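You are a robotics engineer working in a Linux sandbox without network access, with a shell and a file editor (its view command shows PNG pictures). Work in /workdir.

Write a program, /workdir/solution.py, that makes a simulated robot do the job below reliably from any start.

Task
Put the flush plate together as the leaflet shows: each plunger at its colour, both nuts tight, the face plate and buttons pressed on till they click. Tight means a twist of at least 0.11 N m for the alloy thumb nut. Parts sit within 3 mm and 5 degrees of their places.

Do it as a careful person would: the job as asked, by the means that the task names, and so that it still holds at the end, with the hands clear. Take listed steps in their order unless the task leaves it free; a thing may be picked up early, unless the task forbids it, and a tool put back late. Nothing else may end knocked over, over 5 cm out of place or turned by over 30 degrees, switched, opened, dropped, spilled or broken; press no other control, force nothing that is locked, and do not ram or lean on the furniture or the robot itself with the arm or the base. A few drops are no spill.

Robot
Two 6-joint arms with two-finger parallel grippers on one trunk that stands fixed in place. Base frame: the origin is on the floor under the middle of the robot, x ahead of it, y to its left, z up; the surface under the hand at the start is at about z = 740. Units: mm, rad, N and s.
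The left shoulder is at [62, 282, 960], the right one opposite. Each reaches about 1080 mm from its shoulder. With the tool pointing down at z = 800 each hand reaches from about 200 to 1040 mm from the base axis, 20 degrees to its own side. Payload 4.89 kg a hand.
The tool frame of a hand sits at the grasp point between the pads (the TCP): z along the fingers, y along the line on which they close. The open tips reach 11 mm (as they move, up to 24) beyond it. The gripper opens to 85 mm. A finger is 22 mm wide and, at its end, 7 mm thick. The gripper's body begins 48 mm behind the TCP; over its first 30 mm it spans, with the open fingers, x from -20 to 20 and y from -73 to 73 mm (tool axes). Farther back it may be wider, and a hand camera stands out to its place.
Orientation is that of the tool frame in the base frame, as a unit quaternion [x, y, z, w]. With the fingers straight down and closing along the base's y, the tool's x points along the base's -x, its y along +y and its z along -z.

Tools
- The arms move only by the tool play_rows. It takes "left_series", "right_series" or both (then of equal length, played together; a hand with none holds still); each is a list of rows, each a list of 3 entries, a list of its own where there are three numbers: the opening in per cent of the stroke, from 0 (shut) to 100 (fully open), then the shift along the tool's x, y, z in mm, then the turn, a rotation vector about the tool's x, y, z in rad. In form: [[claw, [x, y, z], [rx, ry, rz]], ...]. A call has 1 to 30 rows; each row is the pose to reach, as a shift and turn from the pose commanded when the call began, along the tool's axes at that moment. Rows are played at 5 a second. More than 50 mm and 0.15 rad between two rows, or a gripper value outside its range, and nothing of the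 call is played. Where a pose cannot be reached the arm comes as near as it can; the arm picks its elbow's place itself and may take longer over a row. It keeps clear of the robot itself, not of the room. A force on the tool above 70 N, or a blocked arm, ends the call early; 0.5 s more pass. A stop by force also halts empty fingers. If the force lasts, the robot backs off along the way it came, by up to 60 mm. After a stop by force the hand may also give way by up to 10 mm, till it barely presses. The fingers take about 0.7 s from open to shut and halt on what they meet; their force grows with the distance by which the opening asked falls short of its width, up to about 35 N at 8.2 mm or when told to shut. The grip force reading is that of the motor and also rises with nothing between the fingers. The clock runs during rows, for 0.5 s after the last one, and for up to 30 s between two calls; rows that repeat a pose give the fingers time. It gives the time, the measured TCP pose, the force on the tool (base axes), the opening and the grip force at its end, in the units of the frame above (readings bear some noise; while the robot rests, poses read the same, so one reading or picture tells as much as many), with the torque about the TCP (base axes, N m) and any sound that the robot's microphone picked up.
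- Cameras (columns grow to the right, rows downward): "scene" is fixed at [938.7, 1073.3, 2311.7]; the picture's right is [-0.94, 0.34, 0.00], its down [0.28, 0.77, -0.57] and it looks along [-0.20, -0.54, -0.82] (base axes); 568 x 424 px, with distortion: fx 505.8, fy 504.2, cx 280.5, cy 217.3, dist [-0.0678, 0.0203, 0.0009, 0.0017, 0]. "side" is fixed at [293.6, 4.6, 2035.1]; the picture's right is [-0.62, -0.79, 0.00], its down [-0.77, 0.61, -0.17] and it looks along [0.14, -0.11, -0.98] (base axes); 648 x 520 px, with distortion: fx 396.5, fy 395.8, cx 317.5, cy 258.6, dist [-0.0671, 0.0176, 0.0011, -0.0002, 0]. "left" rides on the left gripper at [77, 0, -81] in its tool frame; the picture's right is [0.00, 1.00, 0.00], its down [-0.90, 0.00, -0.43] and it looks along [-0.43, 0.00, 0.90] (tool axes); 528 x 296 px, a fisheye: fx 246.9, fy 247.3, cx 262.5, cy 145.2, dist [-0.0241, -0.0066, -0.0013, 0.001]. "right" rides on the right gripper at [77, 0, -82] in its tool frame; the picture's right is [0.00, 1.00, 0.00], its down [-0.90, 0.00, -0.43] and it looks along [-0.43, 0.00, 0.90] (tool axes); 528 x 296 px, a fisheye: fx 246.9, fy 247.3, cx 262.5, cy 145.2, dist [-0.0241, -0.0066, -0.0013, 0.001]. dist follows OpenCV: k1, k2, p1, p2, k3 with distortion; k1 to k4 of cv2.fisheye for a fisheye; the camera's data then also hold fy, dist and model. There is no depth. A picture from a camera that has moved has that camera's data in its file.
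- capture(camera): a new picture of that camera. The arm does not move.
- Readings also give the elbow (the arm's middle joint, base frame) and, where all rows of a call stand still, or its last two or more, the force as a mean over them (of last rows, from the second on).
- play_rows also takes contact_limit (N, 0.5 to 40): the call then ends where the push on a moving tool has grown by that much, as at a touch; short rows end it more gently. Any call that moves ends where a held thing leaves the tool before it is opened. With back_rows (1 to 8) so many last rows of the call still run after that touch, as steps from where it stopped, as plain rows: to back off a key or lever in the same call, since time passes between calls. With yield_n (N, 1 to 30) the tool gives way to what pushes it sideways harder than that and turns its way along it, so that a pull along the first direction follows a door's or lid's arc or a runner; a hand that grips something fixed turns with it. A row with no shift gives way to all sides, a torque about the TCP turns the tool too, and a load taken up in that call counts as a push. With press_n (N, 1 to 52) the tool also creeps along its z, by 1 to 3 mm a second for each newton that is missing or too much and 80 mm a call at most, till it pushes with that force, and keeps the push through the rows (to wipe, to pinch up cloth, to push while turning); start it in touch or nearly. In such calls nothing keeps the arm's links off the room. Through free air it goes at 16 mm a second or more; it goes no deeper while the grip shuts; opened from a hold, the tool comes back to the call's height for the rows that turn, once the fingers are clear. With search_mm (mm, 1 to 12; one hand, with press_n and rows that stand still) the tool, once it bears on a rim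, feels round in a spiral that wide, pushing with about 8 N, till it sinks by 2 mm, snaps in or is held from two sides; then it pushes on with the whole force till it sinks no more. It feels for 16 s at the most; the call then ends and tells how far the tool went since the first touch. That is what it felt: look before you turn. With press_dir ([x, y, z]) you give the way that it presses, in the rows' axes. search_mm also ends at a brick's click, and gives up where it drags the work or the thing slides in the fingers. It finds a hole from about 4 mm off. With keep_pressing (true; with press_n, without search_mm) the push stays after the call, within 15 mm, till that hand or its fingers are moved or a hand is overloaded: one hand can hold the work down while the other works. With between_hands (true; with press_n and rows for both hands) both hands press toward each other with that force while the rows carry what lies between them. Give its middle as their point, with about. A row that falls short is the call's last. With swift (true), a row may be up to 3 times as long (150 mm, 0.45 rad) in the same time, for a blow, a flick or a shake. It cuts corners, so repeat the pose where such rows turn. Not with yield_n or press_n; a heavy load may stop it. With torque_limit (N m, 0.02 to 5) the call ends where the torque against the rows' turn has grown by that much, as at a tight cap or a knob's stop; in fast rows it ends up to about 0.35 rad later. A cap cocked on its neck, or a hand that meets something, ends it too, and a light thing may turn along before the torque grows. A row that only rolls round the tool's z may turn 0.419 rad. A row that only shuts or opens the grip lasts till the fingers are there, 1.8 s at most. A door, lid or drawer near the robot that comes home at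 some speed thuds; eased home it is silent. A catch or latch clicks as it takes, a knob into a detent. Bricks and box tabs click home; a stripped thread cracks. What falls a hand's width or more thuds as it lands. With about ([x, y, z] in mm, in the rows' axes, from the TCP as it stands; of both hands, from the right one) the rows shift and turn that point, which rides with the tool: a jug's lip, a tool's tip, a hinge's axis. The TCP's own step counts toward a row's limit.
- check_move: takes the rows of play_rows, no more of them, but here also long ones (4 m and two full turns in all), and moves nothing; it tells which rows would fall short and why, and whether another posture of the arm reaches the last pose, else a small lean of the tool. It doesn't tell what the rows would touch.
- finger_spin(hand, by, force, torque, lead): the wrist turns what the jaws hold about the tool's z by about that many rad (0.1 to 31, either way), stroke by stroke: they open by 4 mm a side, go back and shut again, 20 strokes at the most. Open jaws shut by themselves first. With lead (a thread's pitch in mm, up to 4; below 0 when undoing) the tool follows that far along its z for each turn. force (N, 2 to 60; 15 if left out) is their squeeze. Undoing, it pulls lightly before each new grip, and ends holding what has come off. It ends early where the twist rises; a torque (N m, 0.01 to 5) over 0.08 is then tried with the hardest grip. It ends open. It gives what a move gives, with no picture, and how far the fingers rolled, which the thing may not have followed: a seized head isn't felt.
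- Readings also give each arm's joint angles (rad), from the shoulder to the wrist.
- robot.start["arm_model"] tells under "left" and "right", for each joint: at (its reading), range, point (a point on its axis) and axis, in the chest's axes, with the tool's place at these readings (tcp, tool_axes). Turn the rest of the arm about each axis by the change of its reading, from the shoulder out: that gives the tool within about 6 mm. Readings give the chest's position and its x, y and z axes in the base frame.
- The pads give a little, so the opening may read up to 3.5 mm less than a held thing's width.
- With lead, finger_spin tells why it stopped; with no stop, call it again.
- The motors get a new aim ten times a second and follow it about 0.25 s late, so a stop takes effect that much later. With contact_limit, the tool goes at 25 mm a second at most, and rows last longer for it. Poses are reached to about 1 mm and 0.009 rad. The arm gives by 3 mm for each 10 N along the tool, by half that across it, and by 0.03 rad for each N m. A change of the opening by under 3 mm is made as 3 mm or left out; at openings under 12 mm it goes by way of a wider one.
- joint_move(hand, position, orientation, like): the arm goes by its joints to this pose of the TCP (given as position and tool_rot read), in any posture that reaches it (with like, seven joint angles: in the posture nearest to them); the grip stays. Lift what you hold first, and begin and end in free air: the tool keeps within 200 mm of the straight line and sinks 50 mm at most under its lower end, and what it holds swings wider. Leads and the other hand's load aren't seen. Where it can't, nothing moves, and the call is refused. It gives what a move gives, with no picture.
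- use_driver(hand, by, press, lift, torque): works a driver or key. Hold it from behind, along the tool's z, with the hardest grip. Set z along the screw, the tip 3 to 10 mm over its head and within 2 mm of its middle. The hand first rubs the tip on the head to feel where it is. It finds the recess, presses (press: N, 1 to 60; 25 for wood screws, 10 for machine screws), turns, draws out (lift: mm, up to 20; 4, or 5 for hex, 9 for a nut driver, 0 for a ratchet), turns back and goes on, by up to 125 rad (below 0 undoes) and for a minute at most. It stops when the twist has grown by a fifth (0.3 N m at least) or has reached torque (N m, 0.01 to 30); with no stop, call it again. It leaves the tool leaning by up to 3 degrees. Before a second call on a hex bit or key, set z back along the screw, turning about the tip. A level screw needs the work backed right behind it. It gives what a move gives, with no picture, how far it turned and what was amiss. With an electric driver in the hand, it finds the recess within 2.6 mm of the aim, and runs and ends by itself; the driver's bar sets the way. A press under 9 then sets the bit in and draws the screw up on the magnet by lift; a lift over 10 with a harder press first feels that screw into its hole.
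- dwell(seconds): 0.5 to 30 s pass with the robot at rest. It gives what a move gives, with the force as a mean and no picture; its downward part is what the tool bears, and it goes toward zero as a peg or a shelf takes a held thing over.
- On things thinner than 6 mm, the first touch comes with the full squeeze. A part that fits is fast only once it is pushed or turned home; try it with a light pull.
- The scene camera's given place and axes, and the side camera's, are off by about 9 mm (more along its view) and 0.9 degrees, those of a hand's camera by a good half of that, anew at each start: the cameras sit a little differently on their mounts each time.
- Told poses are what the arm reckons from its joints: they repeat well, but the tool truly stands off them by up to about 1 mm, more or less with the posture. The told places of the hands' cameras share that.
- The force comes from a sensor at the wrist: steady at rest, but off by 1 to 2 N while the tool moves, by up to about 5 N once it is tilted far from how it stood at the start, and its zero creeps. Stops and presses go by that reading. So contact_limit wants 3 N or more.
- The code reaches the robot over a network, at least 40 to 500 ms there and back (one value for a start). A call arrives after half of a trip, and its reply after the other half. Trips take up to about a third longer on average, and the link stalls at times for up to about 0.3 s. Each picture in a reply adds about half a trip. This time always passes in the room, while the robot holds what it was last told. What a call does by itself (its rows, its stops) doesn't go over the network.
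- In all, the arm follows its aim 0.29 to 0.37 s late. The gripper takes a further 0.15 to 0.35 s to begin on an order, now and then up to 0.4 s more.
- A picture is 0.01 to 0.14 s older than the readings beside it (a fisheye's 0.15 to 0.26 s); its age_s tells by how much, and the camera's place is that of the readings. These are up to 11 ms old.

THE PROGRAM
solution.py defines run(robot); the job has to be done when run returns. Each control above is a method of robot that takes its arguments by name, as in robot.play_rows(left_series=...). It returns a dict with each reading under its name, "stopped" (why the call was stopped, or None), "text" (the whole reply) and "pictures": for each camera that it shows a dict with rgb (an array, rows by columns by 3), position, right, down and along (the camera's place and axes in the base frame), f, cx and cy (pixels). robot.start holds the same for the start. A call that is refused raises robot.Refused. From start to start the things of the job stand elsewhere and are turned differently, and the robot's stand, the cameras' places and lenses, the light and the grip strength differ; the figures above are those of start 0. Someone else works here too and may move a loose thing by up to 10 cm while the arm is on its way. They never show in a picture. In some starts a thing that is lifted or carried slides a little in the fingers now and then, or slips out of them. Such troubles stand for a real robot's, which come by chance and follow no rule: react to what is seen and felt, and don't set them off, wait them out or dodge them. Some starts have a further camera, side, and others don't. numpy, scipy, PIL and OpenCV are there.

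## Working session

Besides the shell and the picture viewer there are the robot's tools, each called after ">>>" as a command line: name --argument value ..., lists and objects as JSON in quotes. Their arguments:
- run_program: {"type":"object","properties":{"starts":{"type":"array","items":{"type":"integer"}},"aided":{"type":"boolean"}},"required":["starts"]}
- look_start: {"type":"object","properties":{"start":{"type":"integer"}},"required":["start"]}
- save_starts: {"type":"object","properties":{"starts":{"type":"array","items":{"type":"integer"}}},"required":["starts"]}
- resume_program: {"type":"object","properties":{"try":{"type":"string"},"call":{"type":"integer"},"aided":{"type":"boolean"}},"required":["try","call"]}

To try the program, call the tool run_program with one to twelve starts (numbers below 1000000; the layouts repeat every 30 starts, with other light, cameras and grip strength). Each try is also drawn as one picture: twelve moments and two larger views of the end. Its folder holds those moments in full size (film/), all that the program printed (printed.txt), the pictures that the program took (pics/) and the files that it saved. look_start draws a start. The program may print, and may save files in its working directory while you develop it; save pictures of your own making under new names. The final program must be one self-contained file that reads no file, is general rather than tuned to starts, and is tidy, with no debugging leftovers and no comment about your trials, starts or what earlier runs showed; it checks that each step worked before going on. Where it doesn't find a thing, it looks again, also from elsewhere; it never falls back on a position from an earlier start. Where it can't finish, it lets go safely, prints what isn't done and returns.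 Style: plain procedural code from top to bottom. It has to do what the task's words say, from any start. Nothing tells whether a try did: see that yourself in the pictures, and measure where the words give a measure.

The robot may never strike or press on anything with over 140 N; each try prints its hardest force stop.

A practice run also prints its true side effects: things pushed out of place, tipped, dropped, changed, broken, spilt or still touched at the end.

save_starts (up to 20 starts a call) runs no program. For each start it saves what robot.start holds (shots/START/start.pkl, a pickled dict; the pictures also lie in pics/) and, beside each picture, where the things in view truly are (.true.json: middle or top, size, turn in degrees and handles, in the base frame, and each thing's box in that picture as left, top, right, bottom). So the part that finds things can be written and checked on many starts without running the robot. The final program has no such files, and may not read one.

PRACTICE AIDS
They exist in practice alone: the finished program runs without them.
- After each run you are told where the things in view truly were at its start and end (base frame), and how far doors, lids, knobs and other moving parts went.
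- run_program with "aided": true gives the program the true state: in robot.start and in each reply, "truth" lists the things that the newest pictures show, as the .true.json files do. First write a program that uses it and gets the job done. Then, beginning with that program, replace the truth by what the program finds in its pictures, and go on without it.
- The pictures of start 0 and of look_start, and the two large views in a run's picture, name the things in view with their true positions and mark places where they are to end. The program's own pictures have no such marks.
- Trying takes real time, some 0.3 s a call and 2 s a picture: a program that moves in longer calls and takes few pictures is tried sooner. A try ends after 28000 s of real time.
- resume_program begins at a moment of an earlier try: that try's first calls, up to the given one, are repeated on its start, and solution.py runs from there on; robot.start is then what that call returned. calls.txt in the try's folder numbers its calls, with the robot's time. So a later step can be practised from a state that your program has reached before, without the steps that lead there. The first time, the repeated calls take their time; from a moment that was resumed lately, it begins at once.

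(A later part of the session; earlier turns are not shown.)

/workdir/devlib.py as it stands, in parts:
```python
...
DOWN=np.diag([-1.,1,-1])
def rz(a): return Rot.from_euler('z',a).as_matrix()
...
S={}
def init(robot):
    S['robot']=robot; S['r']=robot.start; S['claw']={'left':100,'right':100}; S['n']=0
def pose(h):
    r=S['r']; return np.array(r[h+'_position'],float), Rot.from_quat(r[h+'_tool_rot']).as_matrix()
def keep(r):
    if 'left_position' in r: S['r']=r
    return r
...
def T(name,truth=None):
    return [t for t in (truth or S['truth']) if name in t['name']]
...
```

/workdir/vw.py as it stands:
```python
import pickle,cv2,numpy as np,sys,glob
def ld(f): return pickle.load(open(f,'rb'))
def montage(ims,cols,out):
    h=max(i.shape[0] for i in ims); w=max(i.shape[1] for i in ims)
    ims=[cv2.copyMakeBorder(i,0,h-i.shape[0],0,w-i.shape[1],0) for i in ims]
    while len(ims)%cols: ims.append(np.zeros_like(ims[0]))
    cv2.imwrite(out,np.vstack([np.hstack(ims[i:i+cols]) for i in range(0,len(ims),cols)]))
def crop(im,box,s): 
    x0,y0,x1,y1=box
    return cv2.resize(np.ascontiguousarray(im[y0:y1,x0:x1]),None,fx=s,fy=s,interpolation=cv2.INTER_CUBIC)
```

View /workdir/v/a.png

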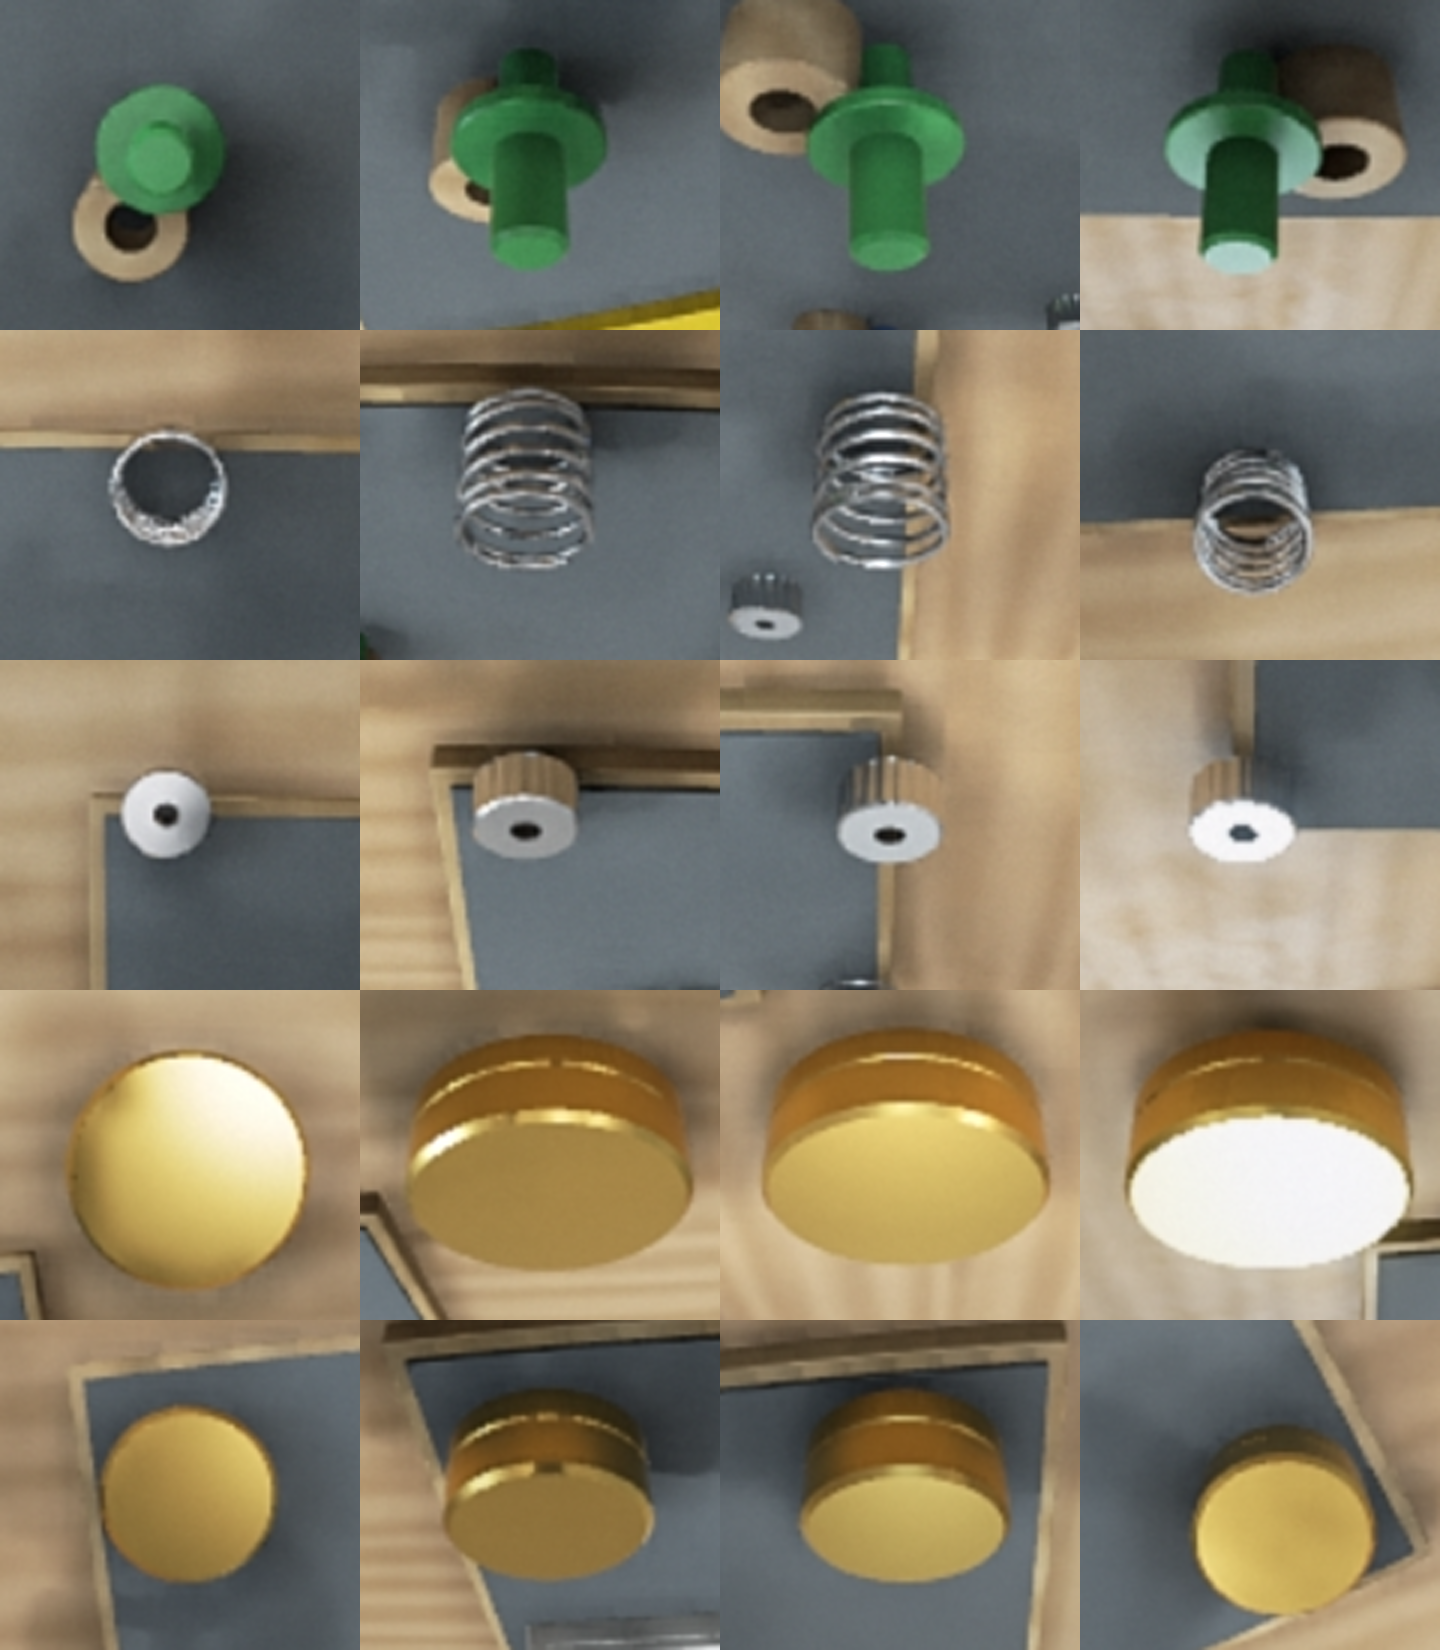

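```bash
cd /workdir; cat >> devlib.py <<'E'
C={}
def tip(w): return float(np.interp(w,[0,17,34,59,85],[24,24.2,23,18.9,10.7]))
def brief(r,h,tag=''):
    extra=[l for l in r['text'].split('\n') if not l.startswith(('left_','right_','chest','clock','left joints','right joints'))]
    print(tag,'t',r['clock'],r[h+'_position'],'F',r[h+'_ft_force'],'T',r[h+'_wrist_torque'],'w',r[h+'_width'],'g',r[h+'_gripper_force'],extra)
def go(h,p=None,R=None,w=None,step=45,rstep=0.14,hold=0,tag=None,**kw):
    if h not in C: C[h]=pose(h)
    while True:
        p0,R0=C[h]
        p=p0 if p is None else np.array(p,float); R=R0 if R is None else R
        if w is not None: S['claw'][h]=w/0.85
        d=R0.T@(p-p0); a=Rot.from_matrix(R0.T@R).as_rotvec()
        n=max(1,int(np.ceil(max(np.linalg.norm(d)/step,np.linalg.norm(a)/rstep))))
        m=min(n,30-hold)
        rows=[[S['claw'][h],list(map(float,d*k/n)),list(map(float,a*k/n))] for k in range(1,m+1)]
        rows+=[rows[-1]]*hold
        r=keep(S['robot'].play_rows(**{h+'_series':rows},**kw))
        if tag or r['stopped']: brief(r,h,tag)
        if r['stopped'] or 'press_n' in kw: C[h]=pose(h); return r
        C[h]=(p0+R0@d*m/n,R0@Rot.from_rotvec(a*m/n).as_matrix())
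        if m==n: return r
def tr(h,names,tag):
    r=S['robot'].capture(camera=h); keep(r)
    pickle.dump(dict(pic=r['pictures'][h],r={k:v for k,v in r.items() if k!='pictures'}),open(f'{tag}.pkl','wb'))
    print('   ',tag,[(t['name'],t['centre'],t['yaw'],t['tilt']) for t in r['truth'] if any(n in t['name'] for n in names)])
E
cat > explore4.py <<'E'
YAW=2.8455
def FP(h,x,y,z): return np.array([756.2,-58.8,739.5] if h=='left' else [756.64,-59.37,739.8])+rz(YAW)@[x,y,z]
RF=rz(YAW-np.pi)@DOWN
def pick(h,c,z,R,wopen,wshut,tag):
    go(h,[c[0],c[1],z+70],R,w=wopen)
    go(h,[c[0],c[1],z+15]); go(h,[c[0],c[1],z],step=5,contact_limit=5)
    go(h,w=wshut,hold=1,tag=tag+' grip'); tr(h,[tag],tag+'_grip')
    go(h,[c[0],c[1],870],tag='lift')
def run(robot):
    init(robot); h='left'
    for i,(c,zb,sx) in enumerate([((502,371),740,-1),((625,290),749,1)]):
        pick(h,c,zb+10+23.3,DOWN,45,0 if i else 22,'spring')
        go(h,FP(h,45*sx,0,130),RF); go(h,FP(h,45*sx,0,6+33.3+25),hold=1); tr(h,['spring'],f'spring{i}_over')
        go(h,FP(h,45*sx,0,6+33.3-3),step=3,contact_limit=4,tag='down')
        go(h,w=38,hold=1,tag='open'); go(h,FP(h,45*sx,0,130)); tr(h,['spring','frame'],f'spring{i}_done')
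    for i,(c,zb,sx) in enumerate([((725,382),749,-1),((724.5,233),749,1)]):
        pick(h,c,zb+27+24.2,DOWN,32,0,'plunger')
        go(h,FP(h,45*sx,0,130),RF); go(h,FP(h,45*sx,0,51.2+38),hold=1); tr(h,['plunger'],f'plunger{i}_over')
        go(h,FP(h,45*sx,0,51.2+11-3),step=3,contact_limit=4,tag='down')
        go(h,w=26,hold=1,tag='open'); go(h,FP(h,45*sx,0,130)); tr(h,['plunger','spring','frame'],f'plunger{i}_done')
    pick(h,(866.6,271),749+1.5+23.1,rz(-1.13)@DOWN,50,0,'bar')
    go(h,FP(h,0,0,130),RF); go(h,FP(h,0,0,24.6+63),hold=1); tr(h,['bar'],'bar_over')
    go(h,FP(h,0,0,24.6+35-3),step=3,contact_limit=5,tag='down')
    go(h,w=44,hold=1,tag='open'); go(h,FP(h,0,0,130)); tr(h,['plunger','bar','frame'],'bar_done')
    for i,(c,zb,sx) in enumerate([((658,360),749,-1),((615.5,186.4),749,1)]):
        pick(h,c,zb+2.5+24,DOWN,36,0,'nut')
        go(h,FP(h,92*sx,0,130),RF); go(h,FP(h,92*sx,0,26.5+62),hold=1); tr(h,['nut'],f'nut{i}_over')
        go(h,FP(h,92*sx,0,26.5+43),step=2,contact_limit=4,tag='down'); tr(h,['nut'],f'nut{i}_on')
        for k in range(4):
            r=keep(robot.finger_spin(hand=h,by=31 if k else 6.3,force=20,torque=0.16,lead=0.8)); brief(r,h,'spin')
            tr(h,['nut','frame'],f'nut{i}_spin{k}')
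            if r['stopped']: break
        C[h]=pose(h); S['claw'][h]=r[h+'_width']/0.85
        go(h,FP(h,92*sx,0,130)); tr(h,['nut','frame'],f'nut{i}_done')
    go(h,[600,300,1000],DOWN)
E
cat devlib.py explore4.py > solution.py
```

```text
(no output)
```

>>> run_program --starts '[28]' --aided true

```text
start 28: the program ran to its end; ended at 159 s after 96 calls; force stops 0; side effects: none; picture: runs/006_start28/film.png
truly, at the start (base frame, mm): mounting frame middle [756.0, -59.0, 767.0], turned 163.0 degrees; retaining bar middle [867.0, 271.0, 753.0], turned -65.0 degrees; return spring middle [502.0, 371.0, 753.0], turned -102.0 degrees; blue plunger middle [725.0, 382.0, 772.0], turned -155.0 degrees; return spring middle [625.0, 290.0, 762.0], turned 43.0 degrees; green plunger middle [725.0, 233.0, 772.0], turned 4.0 degrees; face plate middle [793.0, -347.0, 755.0], turned -84.0 degrees; alloy thumb nut middle [658.0, 360.0, 754.0], turned -17.0 degrees; large flush button middle [556.0, -193.0, 750.0], turned 135.0 degrees; alloy thumb nut middle [616.0, 186.0, 754.0], turned -45.0 degrees; small flush button middle [640.0, -471.0, 759.0], turned 5.0 degrees; flush plate fittings board middle [744.0, -352.0, 744.0], turned -84.0 degrees; flush plate parts board middle [765.0, 300.0, 755.0], turned -91.0 degrees
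truly, at the end (base frame, mm): mounting frame middle [759.0, -61.0, 767.0], turned 163.0 degrees; retaining bar middle [759.0, -61.0, 779.0], turned -18.0 degrees; return spring middle [803.0, -75.0, 757.0], turned -120.0 degrees; blue plunger middle [802.0, -74.0, 773.0], turned -172.0 degrees; return spring middle [717.0, -48.0, 757.0], turned 26.0 degrees; green plunger middle [716.0, -47.0, 773.0], turned -13.0 degrees; face plate middle [793.0, -347.0, 755.0], turned -84.0 degrees; alloy thumb nut middle [842.0, -52.0, 749.0], turned 149.0 degrees; large flush button middle [556.0, -193.0, 750.0], turned 135.0 degrees; alloy thumb nut middle [617.0, 184.0, 754.0], turned -44.0 degrees; small flush button middle [640.0, -471.0, 759.0], turned 5.0 degrees; flush plate fittings board middle [744.0, -352.0, 744.0], turned -84.0 degrees; flush plate parts board middle [765.0, 300.0, 755.0], turned -91.0 degrees

down t 111.7 [834.3, -64.5, 809.0] F [0.4, 0.2, 1.0] T [-0.01, 0.04, 0.01] w 20.0 g 41.3 ["stopped in row 10 (left hand): the force on the tool changed by as much as was asked; the commanded pose now lies on the row's line, as far along as the tool got"]
    nut0_on [('alloy thumb nut', [833.0, -64.0, 788.0], -33.0, 0), ('alloy thumb nut', [616.0, 186.0, 754.0], -45.0, 0)]
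spin t 132.2 [834.1, -64.6, 806.7] F [-0.5, 0.1, 0.4] T [0.01, -0.07, 0.01] w 0.0 g 32.8 ['fingers rolled: 2.793', 'strokes: 2', 'stopped: the grip shut on nothing']
    nut0_spin0 [('mounting frame', [759.0, -61.0, 767.0], 163.0, 0), ('alloy thumb nut', [842.0, -52.0, 749.0], 149.0, 180), ('alloy thumb nut', [616.0, 186.0, 754.0], -45.0, 0)]
    nut0_done [('mounting frame', [759.0, -61.0, 767.0], 163.0, 0), ('alloy thumb nut', [842.0, -52.0, 749.0], 149.0, 180), ('alloy thumb nut', [616.0, 186.0, 754.0], -45.0, 0)]
None t 138.5 [610.5, 200.5, 770.2] F [-6.2, 0.6, 12.6] T [0.07, 0.02, 0.06] w 39.6 g 2.3 ["stopped in row 2 (left hand): the force on the tool changed by as much as was asked; the commanded pose now lies on the row's line, as far along as the tool got"]
nut grip t 143.7 [610.9, 202.9, 777.3] F [-5.5, 8.9, 24.4] T [0.04, -0.04, -0.01] w 0.0 g 30.7 []
    nut_grip [('alloy thumb nut', [842.0, -52.0, 749.0], 149.0, 180), ('alloy thumb nut', [617.0, 188.0, 754.0], -45.0, 1)]
lift t 145.2 [615.6, 187.5, 867.4] F [-0.6, -0.6, 0.0] T [0.09, -0.08, 0.0] w 0.0 g 31.2 []
    nut1_over [('alloy thumb nut', [842.0, -52.0, 749.0], 149.0, 180), ('alloy thumb nut', [617.0, 184.0, 754.0], -44.0, 0)]
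down t 152.4 [667.7, -31.8, 813.9] F [-0.3, -0.2, 1.4] T [0.04, 0.01, 0.01] w 0.0 g 31.0 ["stopped in row 9 (left hand): the force on the tool changed by as much as was asked; the commanded pose now lies on the row's line, as far along as the tool got"]
    nut1_on [('alloy thumb nut', [842.0, -52.0, 749.0], 149.0, 180), ('alloy thumb nut', [617.0, 184.0, 754.0], -44.0, 0)]
spin t 154.8 [667.8, -31.8, 813.9] F [-0.1, 0.0, 0.6] T [0.02, 0.0, 0.02] w 0.0 g 30.3 ['fingers rolled: 0.0', 'strokes: 0', 'stopped: the jaws are shut, and hold nothing']
    nut1_spin0 [('mounting frame', [759.0, -61.0, 767.0], 163.0, 0), ('alloy thumb nut', [842.0, -52.0, 749.0], 149.0, 180), ('alloy thumb nut', [617.0, 184.0, 754.0], -44.0, 0)]
    nut1_done [('mounting frame', [759.0, -61.0, 767.0], 163.0, 0), ('alloy thumb nut', [842.0, -52.0, 749.0], 149.0, 180), ('alloy thumb nut', [617.0, 184.0, 754.0], -44.0, 0)]
```

```bash
cd /workdir; cut -c1-420 runs/006_start28/printed.txt | head -62
```

```text
spring grip t 6.5 [501.6, 370.9, 773.3] F [0.3, -0.1, 0.6] T [0.01, 0.04, 0.01] w 26.4 g 19.2 []
    spring_grip [('return spring', [502.0, 371.0, 753.0], -103.0, 0), ('return spring', [625.0, 290.0, 762.0], 43.0, 0)]
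lift t 8.2 [501.6, 371.0, 870.3] F [-0.1, 0.1, -0.3] T [-0.01, -0.02, -0.01] w 26.4 g 19.6 []
    spring0_over [('return spring', [800.0, -72.0, 784.0], -120.0, 0), ('return spring', [625.0, 290.0, 762.0], 43.0, 0)]
down t 15.7 [799.1, -72.0, 776.8] F [-0.2, -0.3, 2.4] T [0.08, 0.01, 0.01] w 26.4 g 19.5 []
open t 17.0 [799.1, -72.0, 775.5] F [0.1, 0.0, 0.1] T [0.01, 0.01, 0.0] w 38.4 g 0.0 []
    spring0_done [('mounting frame', [756.0, -59.0, 767.0], 163.0, 0), ('return spring', [800.0, -72.0, 757.0], -120.0, 0), ('return spring', [625.0, 290.0, 762.0], 43.0, 0)]
spring grip t 26.8 [624.4, 290.4, 782.1] F [0.4, 0.3, 0.4] T [-0.03, 0.06, 0.0] w 26.4 g 41.1 []
    spring_grip [('return spring', [800.0, -72.0, 757.0], -120.0, 0), ('return spring', [625.0, 290.0, 762.0], 43.0, 0)]
lift t 28.1 [624.9, 290.4, 869.7] F [0.2, 0.2, -0.2] T [-0.01, 0.03, -0.01] w 26.4 g 40.6 []
    spring1_over [('return spring', [800.0, -72.0, 757.0], -120.0, 0), ('return spring', [714.0, -46.0, 784.0], 26.0, 0)]
down t 36.3 [713.3, -45.7, 776.9] F [-0.3, 0.3, 1.8] T [0.01, -0.02, 0.01] w 26.4 g 40.6 []
open t 37.9 [713.1, -45.7, 775.8] F [0.1, 0.0, -0.1] T [0.01, 0.01, 0.01] w 38.0 g 0.1 []
    spring1_done [('mounting frame', [756.0, -59.0, 767.0], 163.0, 0), ('return spring', [800.0, -72.0, 757.0], -120.0, 0), ('return spring', [714.0, -46.0, 757.0], 26.0, 0)]
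plunger grip t 46.4 [724.7, 382.0, 800.5] F [0.1, -0.1, 0.3] T [0.02, 0.02, 0.01] w 14.0 g 40.5 []
    plunger_grip [('blue plunger', [725.0, 382.0, 772.0], -154.0, 3), ('green plunger', [725.0, 233.0, 772.0], 4.0, 2)]
lift t 47.7 [724.5, 382.2, 869.9] F [-0.3, -0.4, 0.0] T [0.08, -0.04, -0.02] w 14.0 g 40.7 []
    plunger0_over [('blue plunger', [799.0, -72.0, 801.0], -171.0, 3), ('green plunger', [725.0, 233.0, 772.0], 4.0, 2)]
down t 54.7 [798.5, -71.5, 801.4] F [-0.4, -0.1, 1.1] T [0.01, -0.02, 0.01] w 14.0 g 40.4 ["stopped in row 10 (left hand): the force on the tool changed by as much as was asked; the commanded pose now lies on the row's line, as far along as the tool got"]
open t 56.3 [798.5, -71.4, 801.5] F [-0.4, 0.2, 0.2] T [-0.02, -0.04, 0.01] w 26.4 g 0.0 []
    plunger0_done [('mounting frame', [756.0, -59.0, 767.0], 163.0, 0), ('return spring', [800.0, -72.0, 757.0], -120.0, 0), ('blue plunger', [799.0, -72.0, 773.0], -171.0, 0), ('return spring', [714.0, -46.0, 757.0], 26.0, 0), ('green plunger', [725.0, 233.0, 772.0], 4.0, 2)]
plunger grip t 65.6 [726.0, 232.8, 800.1] F [-0.3, -0.3, 0.1] T [0.05, -0.02, 0.01] w 14.0 g 40.7 []
    plunger_grip [('blue plunger', [799.0, -72.0, 773.0], -171.0, 0), ('green plunger', [725.0, 232.0, 772.0], 4.0, 2)]
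lift t 66.9 [725.4, 232.8, 869.8] F [-0.2, 0.0, 0.2] T [0.02, -0.03, -0.01] w 14.0 g 40.9 []
    plunger1_over [('blue plunger', [799.0, -72.0, 773.0], -171.0, 0), ('green plunger', [713.0, -46.0, 801.0], -12.0, 2)]
down t 73.3 [713.9, -46.2, 800.9] F [0.4, 0.4, 1.4] T [-0.03, 0.04, 0.01] w 14.0 g 40.0 ["stopped in row 10 (left hand): the force on the tool changed by as much as was asked; the commanded pose now lies on the row's line, as far along as the tool got"]
open t 74.9 [713.9, -46.3, 800.9] F [0.3, 0.2, 0.4] T [-0.02, 0.04, 0.01] w 26.4 g 0.0 []
    plunger1_done [('mounting frame', [756.0, -59.0, 767.0], 163.0, 0), ('return spring', [800.0, -72.0, 757.0], -120.0, 0), ('blue plunger', [799.0, -72.0, 773.0], -171.0, 0), ('return spring', [714.0, -46.0, 757.0], 26.0, 0), ('green plunger', [713.0, -46.0, 773.0], -12.0, 0)]
bar grip t 84.4 [867.6, 270.8, 772.6] F [0.3, 0.2, 0.5] T [0.0, 0.04, 0.0] w 32.0 g 40.7 []
    bar_grip [('retaining bar', [867.0, 271.0, 753.0], -65.0, 0)]
lift t 85.9 [867.4, 271.1, 869.1] F [-0.1, 0.4, -0.6] T [-0.05, -0.01, -0.02] w 32.0 g 40.4 []
    bar_over [('retaining bar', [756.0, -59.0, 807.0], -17.0, 0)]
down t 92.5 [756.1, -59.0, 798.3] F [-1.0, 0.9, 7.8] T [0.03, 0.42, -0.02] w 32.0 g 40.7 []
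open t 94.2 [756.0, -58.8, 795.6] F [-0.2, -0.3, 0.2] T [0.06, -0.02, 0.0] w 44.0 g 0.1 []
    bar_done [('mounting frame', [756.0, -59.0, 767.0], 163.0, 0), ('retaining bar', [756.0, -59.0, 779.0], -17.0, 0), ('blue plunger', [799.0, -72.0, 773.0], -171.0, 0), ('green plunger', [713.0, -46.0, 773.0], -12.0, 0)]
nut grip t 102.5 [658.9, 361.0, 775.9] F [-0.4, 0.0, 0.3] T [0.01, -0.06, 0.03] w 20.0 g 40.9 []
    nut_grip [('alloy thumb nut', [658.0, 361.0, 755.0], -17.0, 0), ('alloy thumb nut', [616.0, 186.0, 754.0], -45.0, 0)]
lift t 104.0 [659.1, 360.7, 870.8] F [-0.5, 0.1, -0.3] T [0.0, -0.07, -0.02] w 20.0 g 40.9 []
    nut0_over [('alloy thumb nut', [834.0, -65.0, 806.0], -33.0, 0), ('alloy thumb nut', [616.0, 186.0, 754.0], -45.0, 0)]
down t 111.7 [834.3, -64.5, 809.0] F [0.4, 0.2, 1.0] T [-0.01, 0.04, 0.01] w 20.0 g 41.3 ["stopped in row 10 (left hand): the force on the tool changed by as much as was asked; the commanded pose now lies on the row's line, as far along as the tool got"]
    nut0_on [('alloy thumb nut', [833.0, -64.0, 788.0], -33.0, 0), ('alloy thumb nut', [616.0, 186.0, 754.0], -45.0, 0)]
spin t 132.2 [834.1, -64.6, 806.7] F [-0.5, 0.1, 0.4] T [0.01, -0.07, 0.01] w 0.0 g 32.8 ['fingers rolled: 2.793', 'strokes: 2', 'stopped: the grip shut on nothing']
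    nut0_spin0 [('mounting frame', [759.0, -61.0, 767.0], 163.0, 0), ('alloy thumb nut', [842.0, -52.0, 749.0], 149.0, 180), ('alloy thumb nut', [616.0, 186.0, 754.0], -45.0, 0)]
    nut0_done [('mounting frame', [759.0, -61.0, 767.0], 163.0, 0), ('alloy thumb nut', [842.0, -52.0, 749.0], 149.0, 180), ('alloy thumb nut', [616.0, 186.0, 754.0], -45.0, 0)]
None t 138.5 [610.5, 200.5, 770.2] F [-6.2, 0.6, 12.6] T [0.07, 0.02, 0.06] w 39.6 g 2.3 ["stopped in row 2 (left hand): the force on the tool changed by as much as was asked; the commanded pose now lies on the row's line, as far along as the tool got"]
nut grip t 143.7 [610.9, 202.9, 777.3] F [-5.5, 8.9, 24.4] T [0.04, -0.04, -0.01] w 0.0 g 30.7 []
    nut_grip [('alloy thumb nut', [842.0, -52.0, 749.0], 149.0, 180), ('alloy thumb nut', [617.0, 188.0, 754.0], -45.0, 1)]
lift t 145.2 [615.6, 187.5, 867.4] F [-0.6, -0.6, 0.0] T [0.09, -0.08, 0.0] w 0.0 g 31.2 []
    nut1_over [('alloy thumb nut', [842.0, -52.0, 749.0], 149.0, 180), ('alloy thumb nut', [617.0, 184.0, 754.0], -44.0, 0)]
down t 152.4 [667.7, -31.8, 813.9] F [-0.3, -0.2, 1.4] T [0.04, 0.01, 0.01] w 0.0 g 31.0 ["stopped in row 9 (left hand): the force on the tool changed by as much as was asked; the commanded pose now lies on the row's line, as far along as the tool got"]
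    nut1_on [('alloy thumb nut', [842.0, -52.0, 749.0], 149.0, 180), ('alloy thumb nut', [617.0, 184.0, 754.0], -44.0, 0)]
spin t 154.8 [667.8, -31.8, 813.9] F [-0.1, 0.0, 0.6] T [0.02, 0.0, 0.02] w 0.0 g 30.3 ['fingers rolled: 0.0', 'strokes: 0', 'stopped: the jaws are shut, and hold nothing']
    nut1_spin0 [('mounting frame', [759.0, -61.0, 767.0], 163.0, 0), ('alloy thumb nut', [842.0, -52.0, 749.0], 149.0, 180), ('alloy thumb nut', [617.0, 184.0, 754.0], -44.0, 0)]
    nut1_done [('mounting frame', [759.0, -61.0, 767.0], 163.0, 0), ('alloy thumb nut', [842.0, -52.0, 749.0], 149.0, 180), ('alloy thumb nut', [617.0, 184.0, 754.0], -44.0, 0)]
```

```bash
cd /workdir; sed -n 60,80p runs/006_start28/calls.txt; python3 -c "
from vw import *
R='runs/006_start28/'
for n in ['nut0_over','nut0_spin0','nut0_done']:
    print(ld(R+n+'.pkl')['r']['text'][:900]); print()
ims=[crop(ld(R+f'{n}.pkl')['pic']['rgb'][:,:,::-1],(160,90,370,270),2.5) for n in ['spring0_over','spring0_done','plunger0_over','plunger1_done','bar_over','bar_done','nut_grip','nut0_over','nut0_spin0']]
montage(ims,3,'v/a.png')"
```

```text
60 89.4 s play_rows
61 89.5 s capture
62 92.5 s play_rows
63 94.2 s play_rows
64 95.4 s play_rows
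65 95.5 s capture
66 98.3 s play_rows
67 99.4 s play_rows
68 100.8 s play_rows
69 102.5 s play_rows
70 102.6 s capture
71 104.0 s play_rows
72 107.3 s play_rows
73 108.5 s play_rows
74 108.7 s capture
75 111.7 s play_rows
76 111.8 s capture
77 132.2 s finger_spin
78 132.3 s capture
79 133.5 s play_rows
80 133.6 s capture
taken

taken

taken
```

View /workdir/v/a.png

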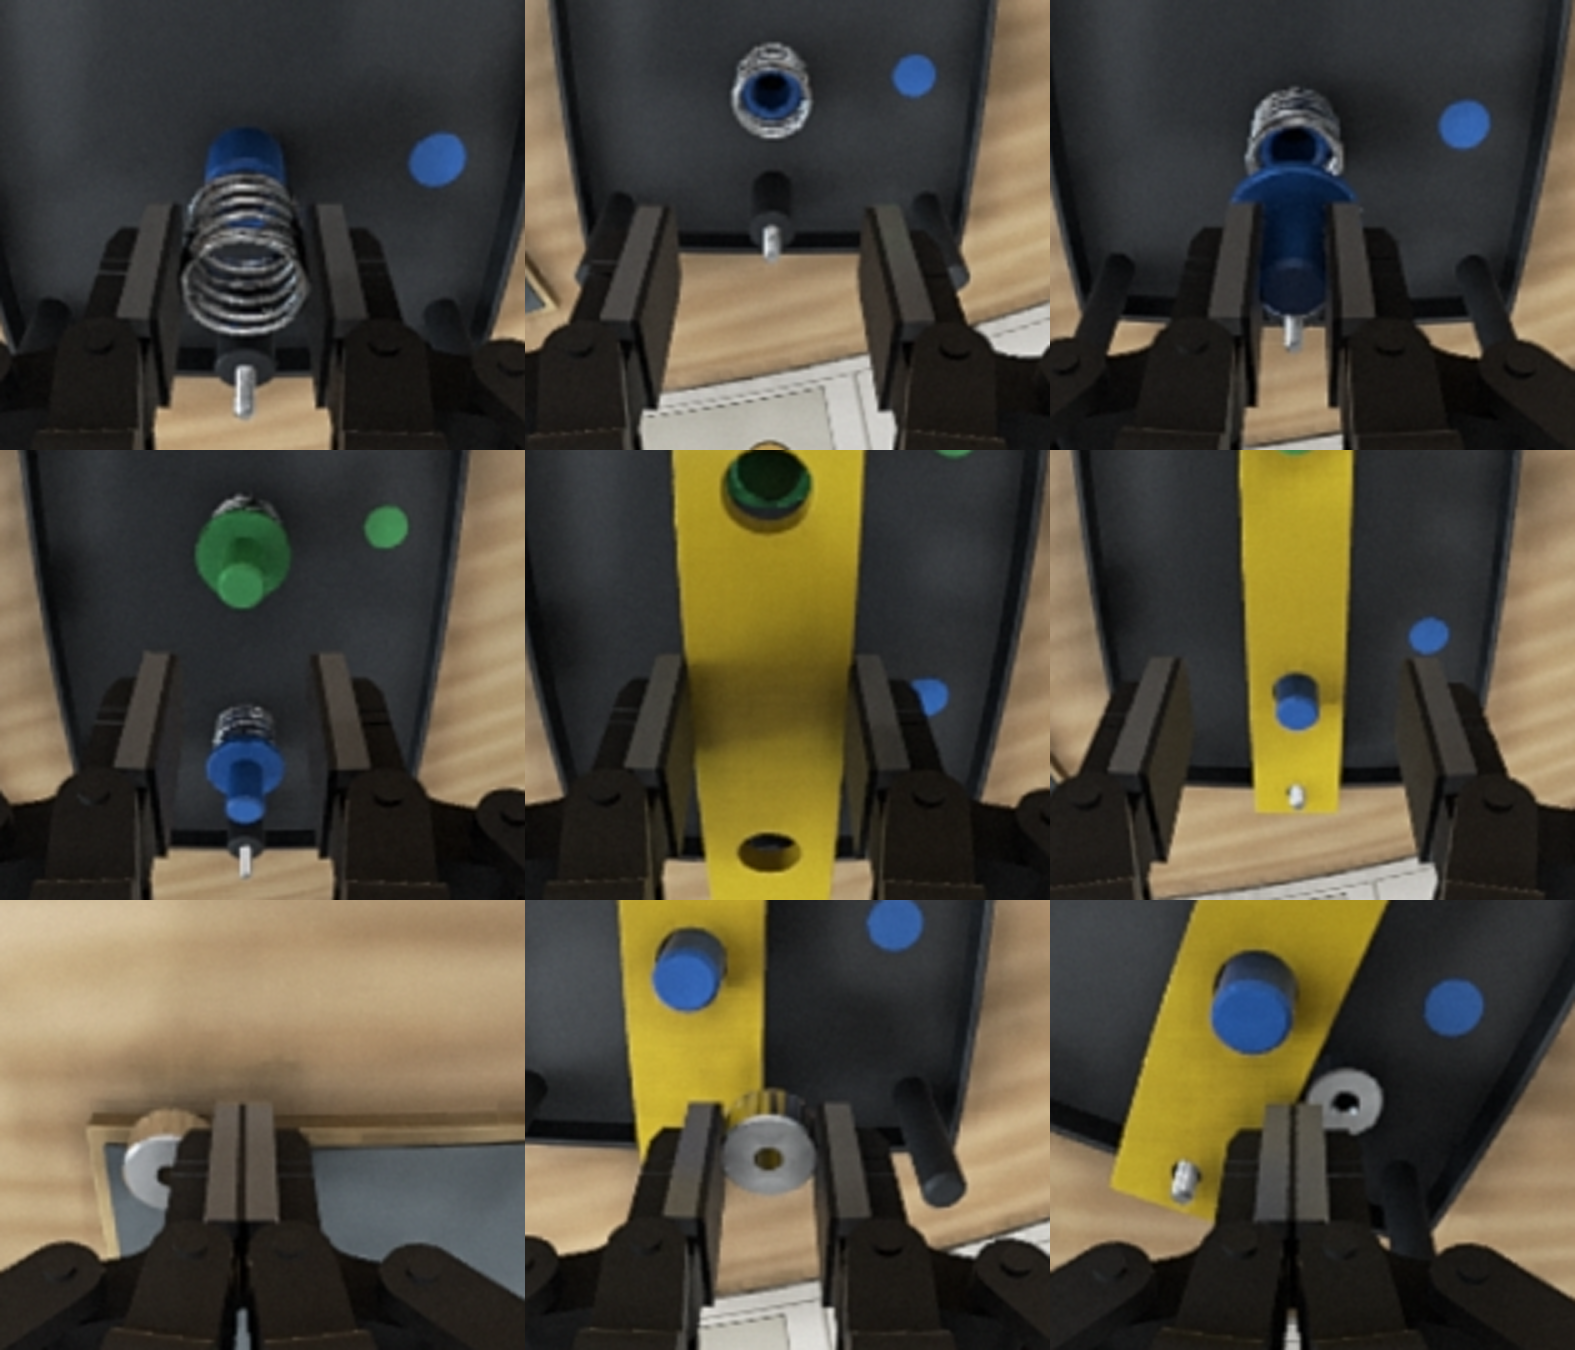

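```bash
cd /workdir; sed -i 's/^def run(robot):/def run_old(robot):/' explore4.py; cat > explore5.py <<'E'
def run(robot):
    init(robot); h='left'; S['claw'][h]=0
    r=go(h,FP(h,-92,0,130),RF); print(r['text'])
    C[h]=pose(h)
    go('right',[500,-450,1000],DOWN,tag='park')
    r=go(h,FP(h,-92,0,130),RF,tag='again')
    for i,(c,zb,sx) in enumerate([((658,360),749,-1),((615.5,186.4),749,1)]):
        if i: pick(h,c,zb+2.5+24,DOWN,36,0,'nut')
        go(h,FP(h,92*sx,0,130),RF,tag='at'); go(h,FP(h,92*sx,0,26.5+62),hold=1,tag='over'); tr(h,['nut'],f'nut{i}_over')
        go(h,FP(h,92*sx,0,26.5+43),step=2,contact_limit=4,tag='down'); tr(h,['nut'],f'nut{i}_on')
        for k in range(4):
            r=keep(robot.finger_spin(hand=h,by=31 if k else 6.3,force=20,torque=0.16,lead=0.8)); brief(r,h,'spin')
            print(r['left_tool_rot'],r['left_joint angles'])
            tr(h,['nut','frame'],f'nut{i}_spin{k}')
            if r['stopped'] or 'stopped' in r['text']: break
        C[h]=pose(h); S['claw'][h]=r[h+'_width']/0.85
        go(h,FP(h,92*sx,0,130),tag='up'); tr(h,['nut','frame'],f'nut{i}_done')
    go(h,[500,450,1000],DOWN,tag='park')
E
cat devlib.py explore4.py explore5.py > solution.py
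```

```text
(no output)
```

>>> resume_program --try "006_start28" --call 71 --aided true

```text
start 28: the program ran to its end; ended at 188 s after 30 calls; force stops 1, the hardest at 70 N; side effects: none; picture: runs/007_start28/film.png
truly, at the start (base frame, mm): mounting frame middle [756.0, -59.0, 767.0], turned 163.0 degrees; retaining bar middle [867.0, 271.0, 753.0], turned -65.0 degrees; return spring middle [502.0, 371.0, 753.0], turned -102.0 degrees; blue plunger middle [725.0, 382.0, 772.0], turned -155.0 degrees; return spring middle [625.0, 290.0, 762.0], turned 43.0 degrees; green plunger middle [725.0, 233.0, 772.0], turned 4.0 degrees; face plate middle [793.0, -347.0, 755.0], turned -84.0 degrees; alloy thumb nut middle [658.0, 360.0, 754.0], turned -17.0 degrees; large flush button middle [556.0, -193.0, 750.0], turned 135.0 degrees; alloy thumb nut middle [616.0, 186.0, 754.0], turned -45.0 degrees; small flush button middle [640.0, -471.0, 759.0], turned 5.0 degrees; flush plate fittings board middle [744.0, -352.0, 744.0], turned -84.0 degrees; flush plate parts board middle [765.0, 300.0, 755.0], turned -91.0 degrees
truly, at the end (base frame, mm): mounting frame middle [760.0, -64.0, 767.0], turned 163.0 degrees; retaining bar middle [761.0, -63.0, 779.0], turned -17.0 degrees; return spring middle [803.0, -77.0, 757.0], turned -120.0 degrees; blue plunger middle [803.0, -77.0, 773.0], turned -171.0 degrees; return spring middle [717.0, -51.0, 757.0], turned 26.0 degrees; green plunger middle [717.0, -51.0, 773.0], turned -13.0 degrees; face plate middle [793.0, -347.0, 755.0], turned -84.0 degrees; alloy thumb nut middle [847.0, -53.0, 749.0], turned 160.0 degrees; large flush button middle [556.0, -193.0, 750.0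], turned 135.0 degrees; alloy thumb nut middle [677.0, -31.0, 793.0], turned -17.0 degrees; small flush button middle [640.0, -471.0, 759.0], turned 5.0 degrees; flush plate fittings board middle [744.0, -352.0, 744.0], turned -84.0 degrees; flush plate parts board middle [765.0, 300.0, 755.0], turned -91.0 degrees
.2, 186.1, 775.3] F [-0.3, 0.0, 0.3] T [0.0, -0.05, 0.01] w 19.2 g 40.4 ['stops so far: 1, the hardest at 70 N']
    nut_grip [('alloy thumb nut', [849.0, -53.0, 749.0], 160.0, 180), ('alloy thumb nut', [616.0, 185.0, 755.0], -38.0, 1)]
lift t 146.1 [615.2, 187.3, 869.6] F [-0.3, 0.0, 0.1] T [0.02, -0.04, -0.01] w 19.2 g 41.1 ['stops so far: 1, the hardest at 70 N']
at t 148.7 [669.2, -31.0, 870.1] F [-0.6, -0.1, 0.5] T [0.02, -0.06, 0.01] w 19.2 g 41.4 ['stops so far: 1, the hardest at 70 N']
over t 150.7 [668.8, -31.7, 828.4] F [0.0, 0.0, -0.3] T [0.0, 0.0, 0.02] w 19.2 g 40.5 ['stops so far: 1, the hardest at 70 N']
    nut1_over [('alloy thumb nut', [849.0, -53.0, 749.0], 160.0, 180), ('alloy thumb nut', [669.0, -32.0, 808.0], -55.0, 1)]
down t 153.2 [668.8, -31.9, 816.9] F [-0.7, -0.1, 0.9] T [0.03, -0.08, 0.01] w 19.2 g 40.7 ['stops so far: 1, the hardest at 70 N', "stopped in row 8 (left hand): the force on the tool changed by as much as was asked; the commanded pose now lies on the row's line, as far along as the tool got"]
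    nut1_on [('alloy thumb nut', [849.0, -53.0, 749.0], 160.0, 180), ('alloy thumb nut', [669.0, -32.0, 796.0], -55.0, 1)]
spin t 182.1 [669.9, -31.6, 819.2] F [-0.6, -0.3, 0.5] T [0.04, -0.07, 0.02] w 28.8 g 0.1 ['stops so far: 1, the hardest at 70 N', 'fingers rolled: 6.301', 'strokes: 4']
[0.159, 0.987, -0.001, -0.004] [0.459, 0.806, 0.0, 1.278, 2.077, 1.566, 0.14]
    nut1_spin0 [('mounting frame', [760.0, -64.0, 767.0], 163.0, 0), ('alloy thumb nut', [847.0, -53.0, 749.0], 160.0, 180), ('alloy thumb nut', [676.0, -36.0, 793.0], -54.0, 42)]
spin t 183.8 [670.4, -31.6, 825.8] F [-0.3, 0.6, 1.6] T [-0.06, -0.05, 0.0] w 0.0 g 32.6 ['stops so far: 1, the hardest at 70 N', 'fingers rolled: 0.0', 'strokes: 0', 'stopped: the grip shut on nothing']
[0.158, 0.987, -0.002, -0.001] [0.457, 0.798, 0.0, 1.276, 2.072, 1.566, 0.14]
    nut1_spin1 [('mounting frame', [760.0, -64.0, 767.0], 163.0, 0), ('alloy thumb nut', [847.0, -53.0, 749.0], 160.0, 180), ('alloy thumb nut', [677.0, -31.0, 793.0], -17.0, 30)]
up t 184.8 [668.9, -32.1, 868.9] F [-1.0, -0.2, -0.6] T [0.03, -0.12, 0.0] w 0.0 g 32.4 ['stops so far: 1, the hardest at 70 N']
    nut1_done [('mounting frame', [760.0, -64.0, 767.0], 163.0, 0), ('alloy thumb nut', [847.0, -53.0, 749.0], 160.0, 180), ('alloy thumb nut', [677.0, -31.0, 793.0], -17.0, 34)]
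park t 188.2 [500.6, 449.9, 999.4] F [-0.6, 0.2, 0.3] T [-0.01, -0.09, 0.01] w 0.0 g 32.5 ['stops so far: 1, the hardest at 70 N']
```

```bash
cd /workdir; cut -c1-420 runs/007*/printed.txt | grep -v "^right_\|^chest" | head -62
```

```text
clock: 107.3
left_position: [835.0, -64.7, 869.3]
left_tool_rot: [0.14, 0.99, -0.001, 0.003]
left_ft_force: [-0.3, -0.2, -0.1]
left_wrist_torque: [0.05, -0.03, 0.0]
left_width: 20.0
left_gripper_force: 40.3
left_joint angles: [0.412, 1.372, 0.0, 0.026, 1.405, 1.571, 0.131]
left_elbow: [439.0, 247.1, 1044.0]
left hand out of reach, approached as far as the arm can: row 11 (row 11: joint 3 at its end (1 is at the shoulder); short by 23.0 mm and 0.017 rad)
left joints allow a turn about the tool's z of: [3.142, -2.793]
park t 109.3 [500.0, -450.1, 999.8] F [0.2, 0.0, -0.3] T [0.0, 0.02, 0.02] w 85.2 g 0.0 []
again t 110.2 [834.7, -66.5, 869.1] F [-0.2, -0.3, -0.1] T [0.05, -0.03, 0.0] w 20.0 g 40.7 ['left hand out of reach, approached as far as the arm can: row 1 (row 1: joint 3 at its end (1 is at the shoulder); short by 21.0 mm and 0.017 rad)']
at t 111.2 [834.5, -66.2, 869.2] F [-0.5, 0.1, 0.0] T [0.0, -0.06, 0.0] w 20.0 g 40.7 []
over t 112.3 [835.1, -66.6, 828.1] F [-0.2, 0.4, 0.1] T [-0.05, -0.02, 0.0] w 20.0 g 40.8 []
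    nut0_over [('alloy thumb nut', [835.0, -67.0, 807.0], -33.0, 0), ('alloy thumb nut', [616.0, 186.0, 754.0], -45.0, 0)]
down t 115.2 [835.7, -66.8, 809.1] F [-0.3, 0.1, 0.3] T [0.0, -0.04, 0.01] w 20.0 g 40.6 []
    nut0_on [('alloy thumb nut', [835.0, -67.0, 788.0], -33.0, 0), ('alloy thumb nut', [616.0, 186.0, 754.0], -45.0, 0)]
spin t 136.0 [835.7, -66.3, 806.1] F [-0.2, -0.2, 0.6] T [0.04, -0.03, 0.01] w 0.0 g 32.8 ['fingers rolled: 2.793', 'strokes: 2', 'stopped: the grip shut on nothing']
[-0.033, 0.999, -0.002, 0.005] [0.414, 1.318, 0.0, 0.304, 1.632, 1.571, 0.48]
    nut0_spin0 [('mounting frame', [762.0, -63.0, 767.0], 162.0, 0), ('alloy thumb nut', [849.0, -53.0, 749.0], 160.0, 180), ('alloy thumb nut', [616.0, 186.0, 754.0], -45.0, 0)]
up t 137.3 [838.1, -75.1, 837.5] F [-0.7, 0.0, -0.2] T [0.02, -0.08, 0.0] w 0.0 g 32.7 ['left hand out of reach, approached as far as the arm can: row 2 (row 2: joint 3 at its end (1 is at the shoulder); short by 34.0 mm and 0.0 rad)']
    nut0_done [('mounting frame', [762.0, -63.0, 767.0], 162.0, 0), ('alloy thumb nut', [849.0, -53.0, 749.0], 160.0, 180), ('alloy thumb nut', [616.0, 186.0, 754.0], -45.0, 0)]
None t 141.8 [610.7, 187.9, 774.4] F [0.0, 0.1, 0.5] T [0.0, 0.01, 0.0] w 42.8 g 0.1 ['stops so far: 1, the hardest at 70 N', 'stopped in row 2 (left hand): the force on the tool passed its limit at 70 N (the readings are from after the stop); the commanded pose is now the measured one']
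nut grip t 144.6 [615.2, 186.1, 775.3] F [-0.3, 0.0, 0.3] T [0.0, -0.05, 0.01] w 19.2 g 40.4 ['stops so far: 1, the hardest at 70 N']
    nut_grip [('alloy thumb nut', [849.0, -53.0, 749.0], 160.0, 180), ('alloy thumb nut', [616.0, 185.0, 755.0], -38.0, 1)]
lift t 146.1 [615.2, 187.3, 869.6] F [-0.3, 0.0, 0.1] T [0.02, -0.04, -0.01] w 19.2 g 41.1 ['stops so far: 1, the hardest at 70 N']
at t 148.7 [669.2, -31.0, 870.1] F [-0.6, -0.1, 0.5] T [0.02, -0.06, 0.01] w 19.2 g 41.4 ['stops so far: 1, the hardest at 70 N']
over t 150.7 [668.8, -31.7, 828.4] F [0.0, 0.0, -0.3] T [0.0, 0.0, 0.02] w 19.2 g 40.5 ['stops so far: 1, the hardest at 70 N']
    nut1_over [('alloy thumb nut', [849.0, -53.0, 749.0], 160.0, 180), ('alloy thumb nut', [669.0, -32.0, 808.0], -55.0, 1)]
down t 153.2 [668.8, -31.9, 816.9] F [-0.7, -0.1, 0.9] T [0.03, -0.08, 0.01] w 19.2 g 40.7 ['stops so far: 1, the hardest at 70 N', "stopped in row 8 (left hand): the force on the tool changed by as much as was asked; the commanded pose now lies on the row's line, as far along as the tool got"]
    nut1_on [('alloy thumb nut', [849.0, -53.0, 749.0], 160.0, 180), ('alloy thumb nut', [669.0, -32.0, 796.0], -55.0, 1)]
spin t 182.1 [669.9, -31.6, 819.2] F [-0.6, -0.3, 0.5] T [0.04, -0.07, 0.02] w 28.8 g 0.1 ['stops so far: 1, the hardest at 70 N', 'fingers rolled: 6.301', 'strokes: 4']
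[0.159, 0.987, -0.001, -0.004] [0.459, 0.806, 0.0, 1.278, 2.077, 1.566, 0.14]
    nut1_spin0 [('mounting frame', [760.0, -64.0, 767.0], 163.0, 0), ('alloy thumb nut', [847.0, -53.0, 749.0], 160.0, 180), ('alloy thumb nut', [676.0, -36.0, 793.0], -54.0, 42)]
spin t 183.8 [670.4, -31.6, 825.8] F [-0.3, 0.6, 1.6] T [-0.06, -0.05, 0.0] w 0.0 g 32.6 ['stops so far: 1, the hardest at 70 N', 'fingers rolled: 0.0', 'strokes: 0', 'stopped: the grip shut on nothing']
[0.158, 0.987, -0.002, -0.001] [0.457, 0.798, 0.0, 1.276, 2.072, 1.566, 0.14]
    nut1_spin1 [('mounting frame', [760.0, -64.0, 767.0], 163.0, 0), ('alloy thumb nut', [847.0, -53.0, 749.0], 160.0, 180), ('alloy thumb nut', [677.0, -31.0, 793.0], -17.0, 30)]
up t 184.8 [668.9, -32.1, 868.9] F [-1.0, -0.2, -0.6] T [0.03, -0.12, 0.0] w 0.0 g 32.4 ['stops so far: 1, the hardest at 70 N']
    nut1_done [('mounting frame', [760.0, -64.0, 767.0], 163.0, 0), ('alloy thumb nut', [847.0, -53.0, 749.0], 160.0, 180), ('alloy thumb nut', [677.0, -31.0, 793.0], -17.0, 34)]
park t 188.2 [500.6, 449.9, 999.4] F [-0.6, 0.2, 0.3] T [-0.01, -0.09, 0.01] w 0.0 g 32.5 ['stops so far: 1, the hardest at 70 N']
```

```bash
cd /workdir; cat > explore5.py <<'E'
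def run(robot):
    init(robot); h='left'; S['claw'][h]=0
    i=0; sx=1
    go(h,FP(h,92*sx,0,130),RF,tag='at'); go(h,FP(h,92*sx,0,26.5+62),hold=1,tag='over'); tr(h,['nut'],f'nut{i}_over')
    go(h,FP(h,92*sx,0,26.5+43),step=2,contact_limit=4,tag='down'); tr(h,['nut'],f'nut{i}_on')
    for k in range(5):
        r=keep(robot.finger_spin(hand=h,by=31 if k else 6.3,force=20,torque=0.16,lead=0.8)); brief(r,h,'spin')
        print(r['left_tool_rot'],r['left_joint angles'])
        tr(h,['nut','frame'],f'nut{i}_spin{k}')
        if r['stopped'] or 'stopped' in r['text']: break
    C[h]=pose(h); S['claw'][h]=r[h+'_width']/0.85
    go(h,FP(h,92*sx,0,130),tag='up'); tr(h,['nut','frame'],f'nut{i}_done')
E
cat devlib.py explore4.py explore5.py > solution.py
```

```text
(no output)
```

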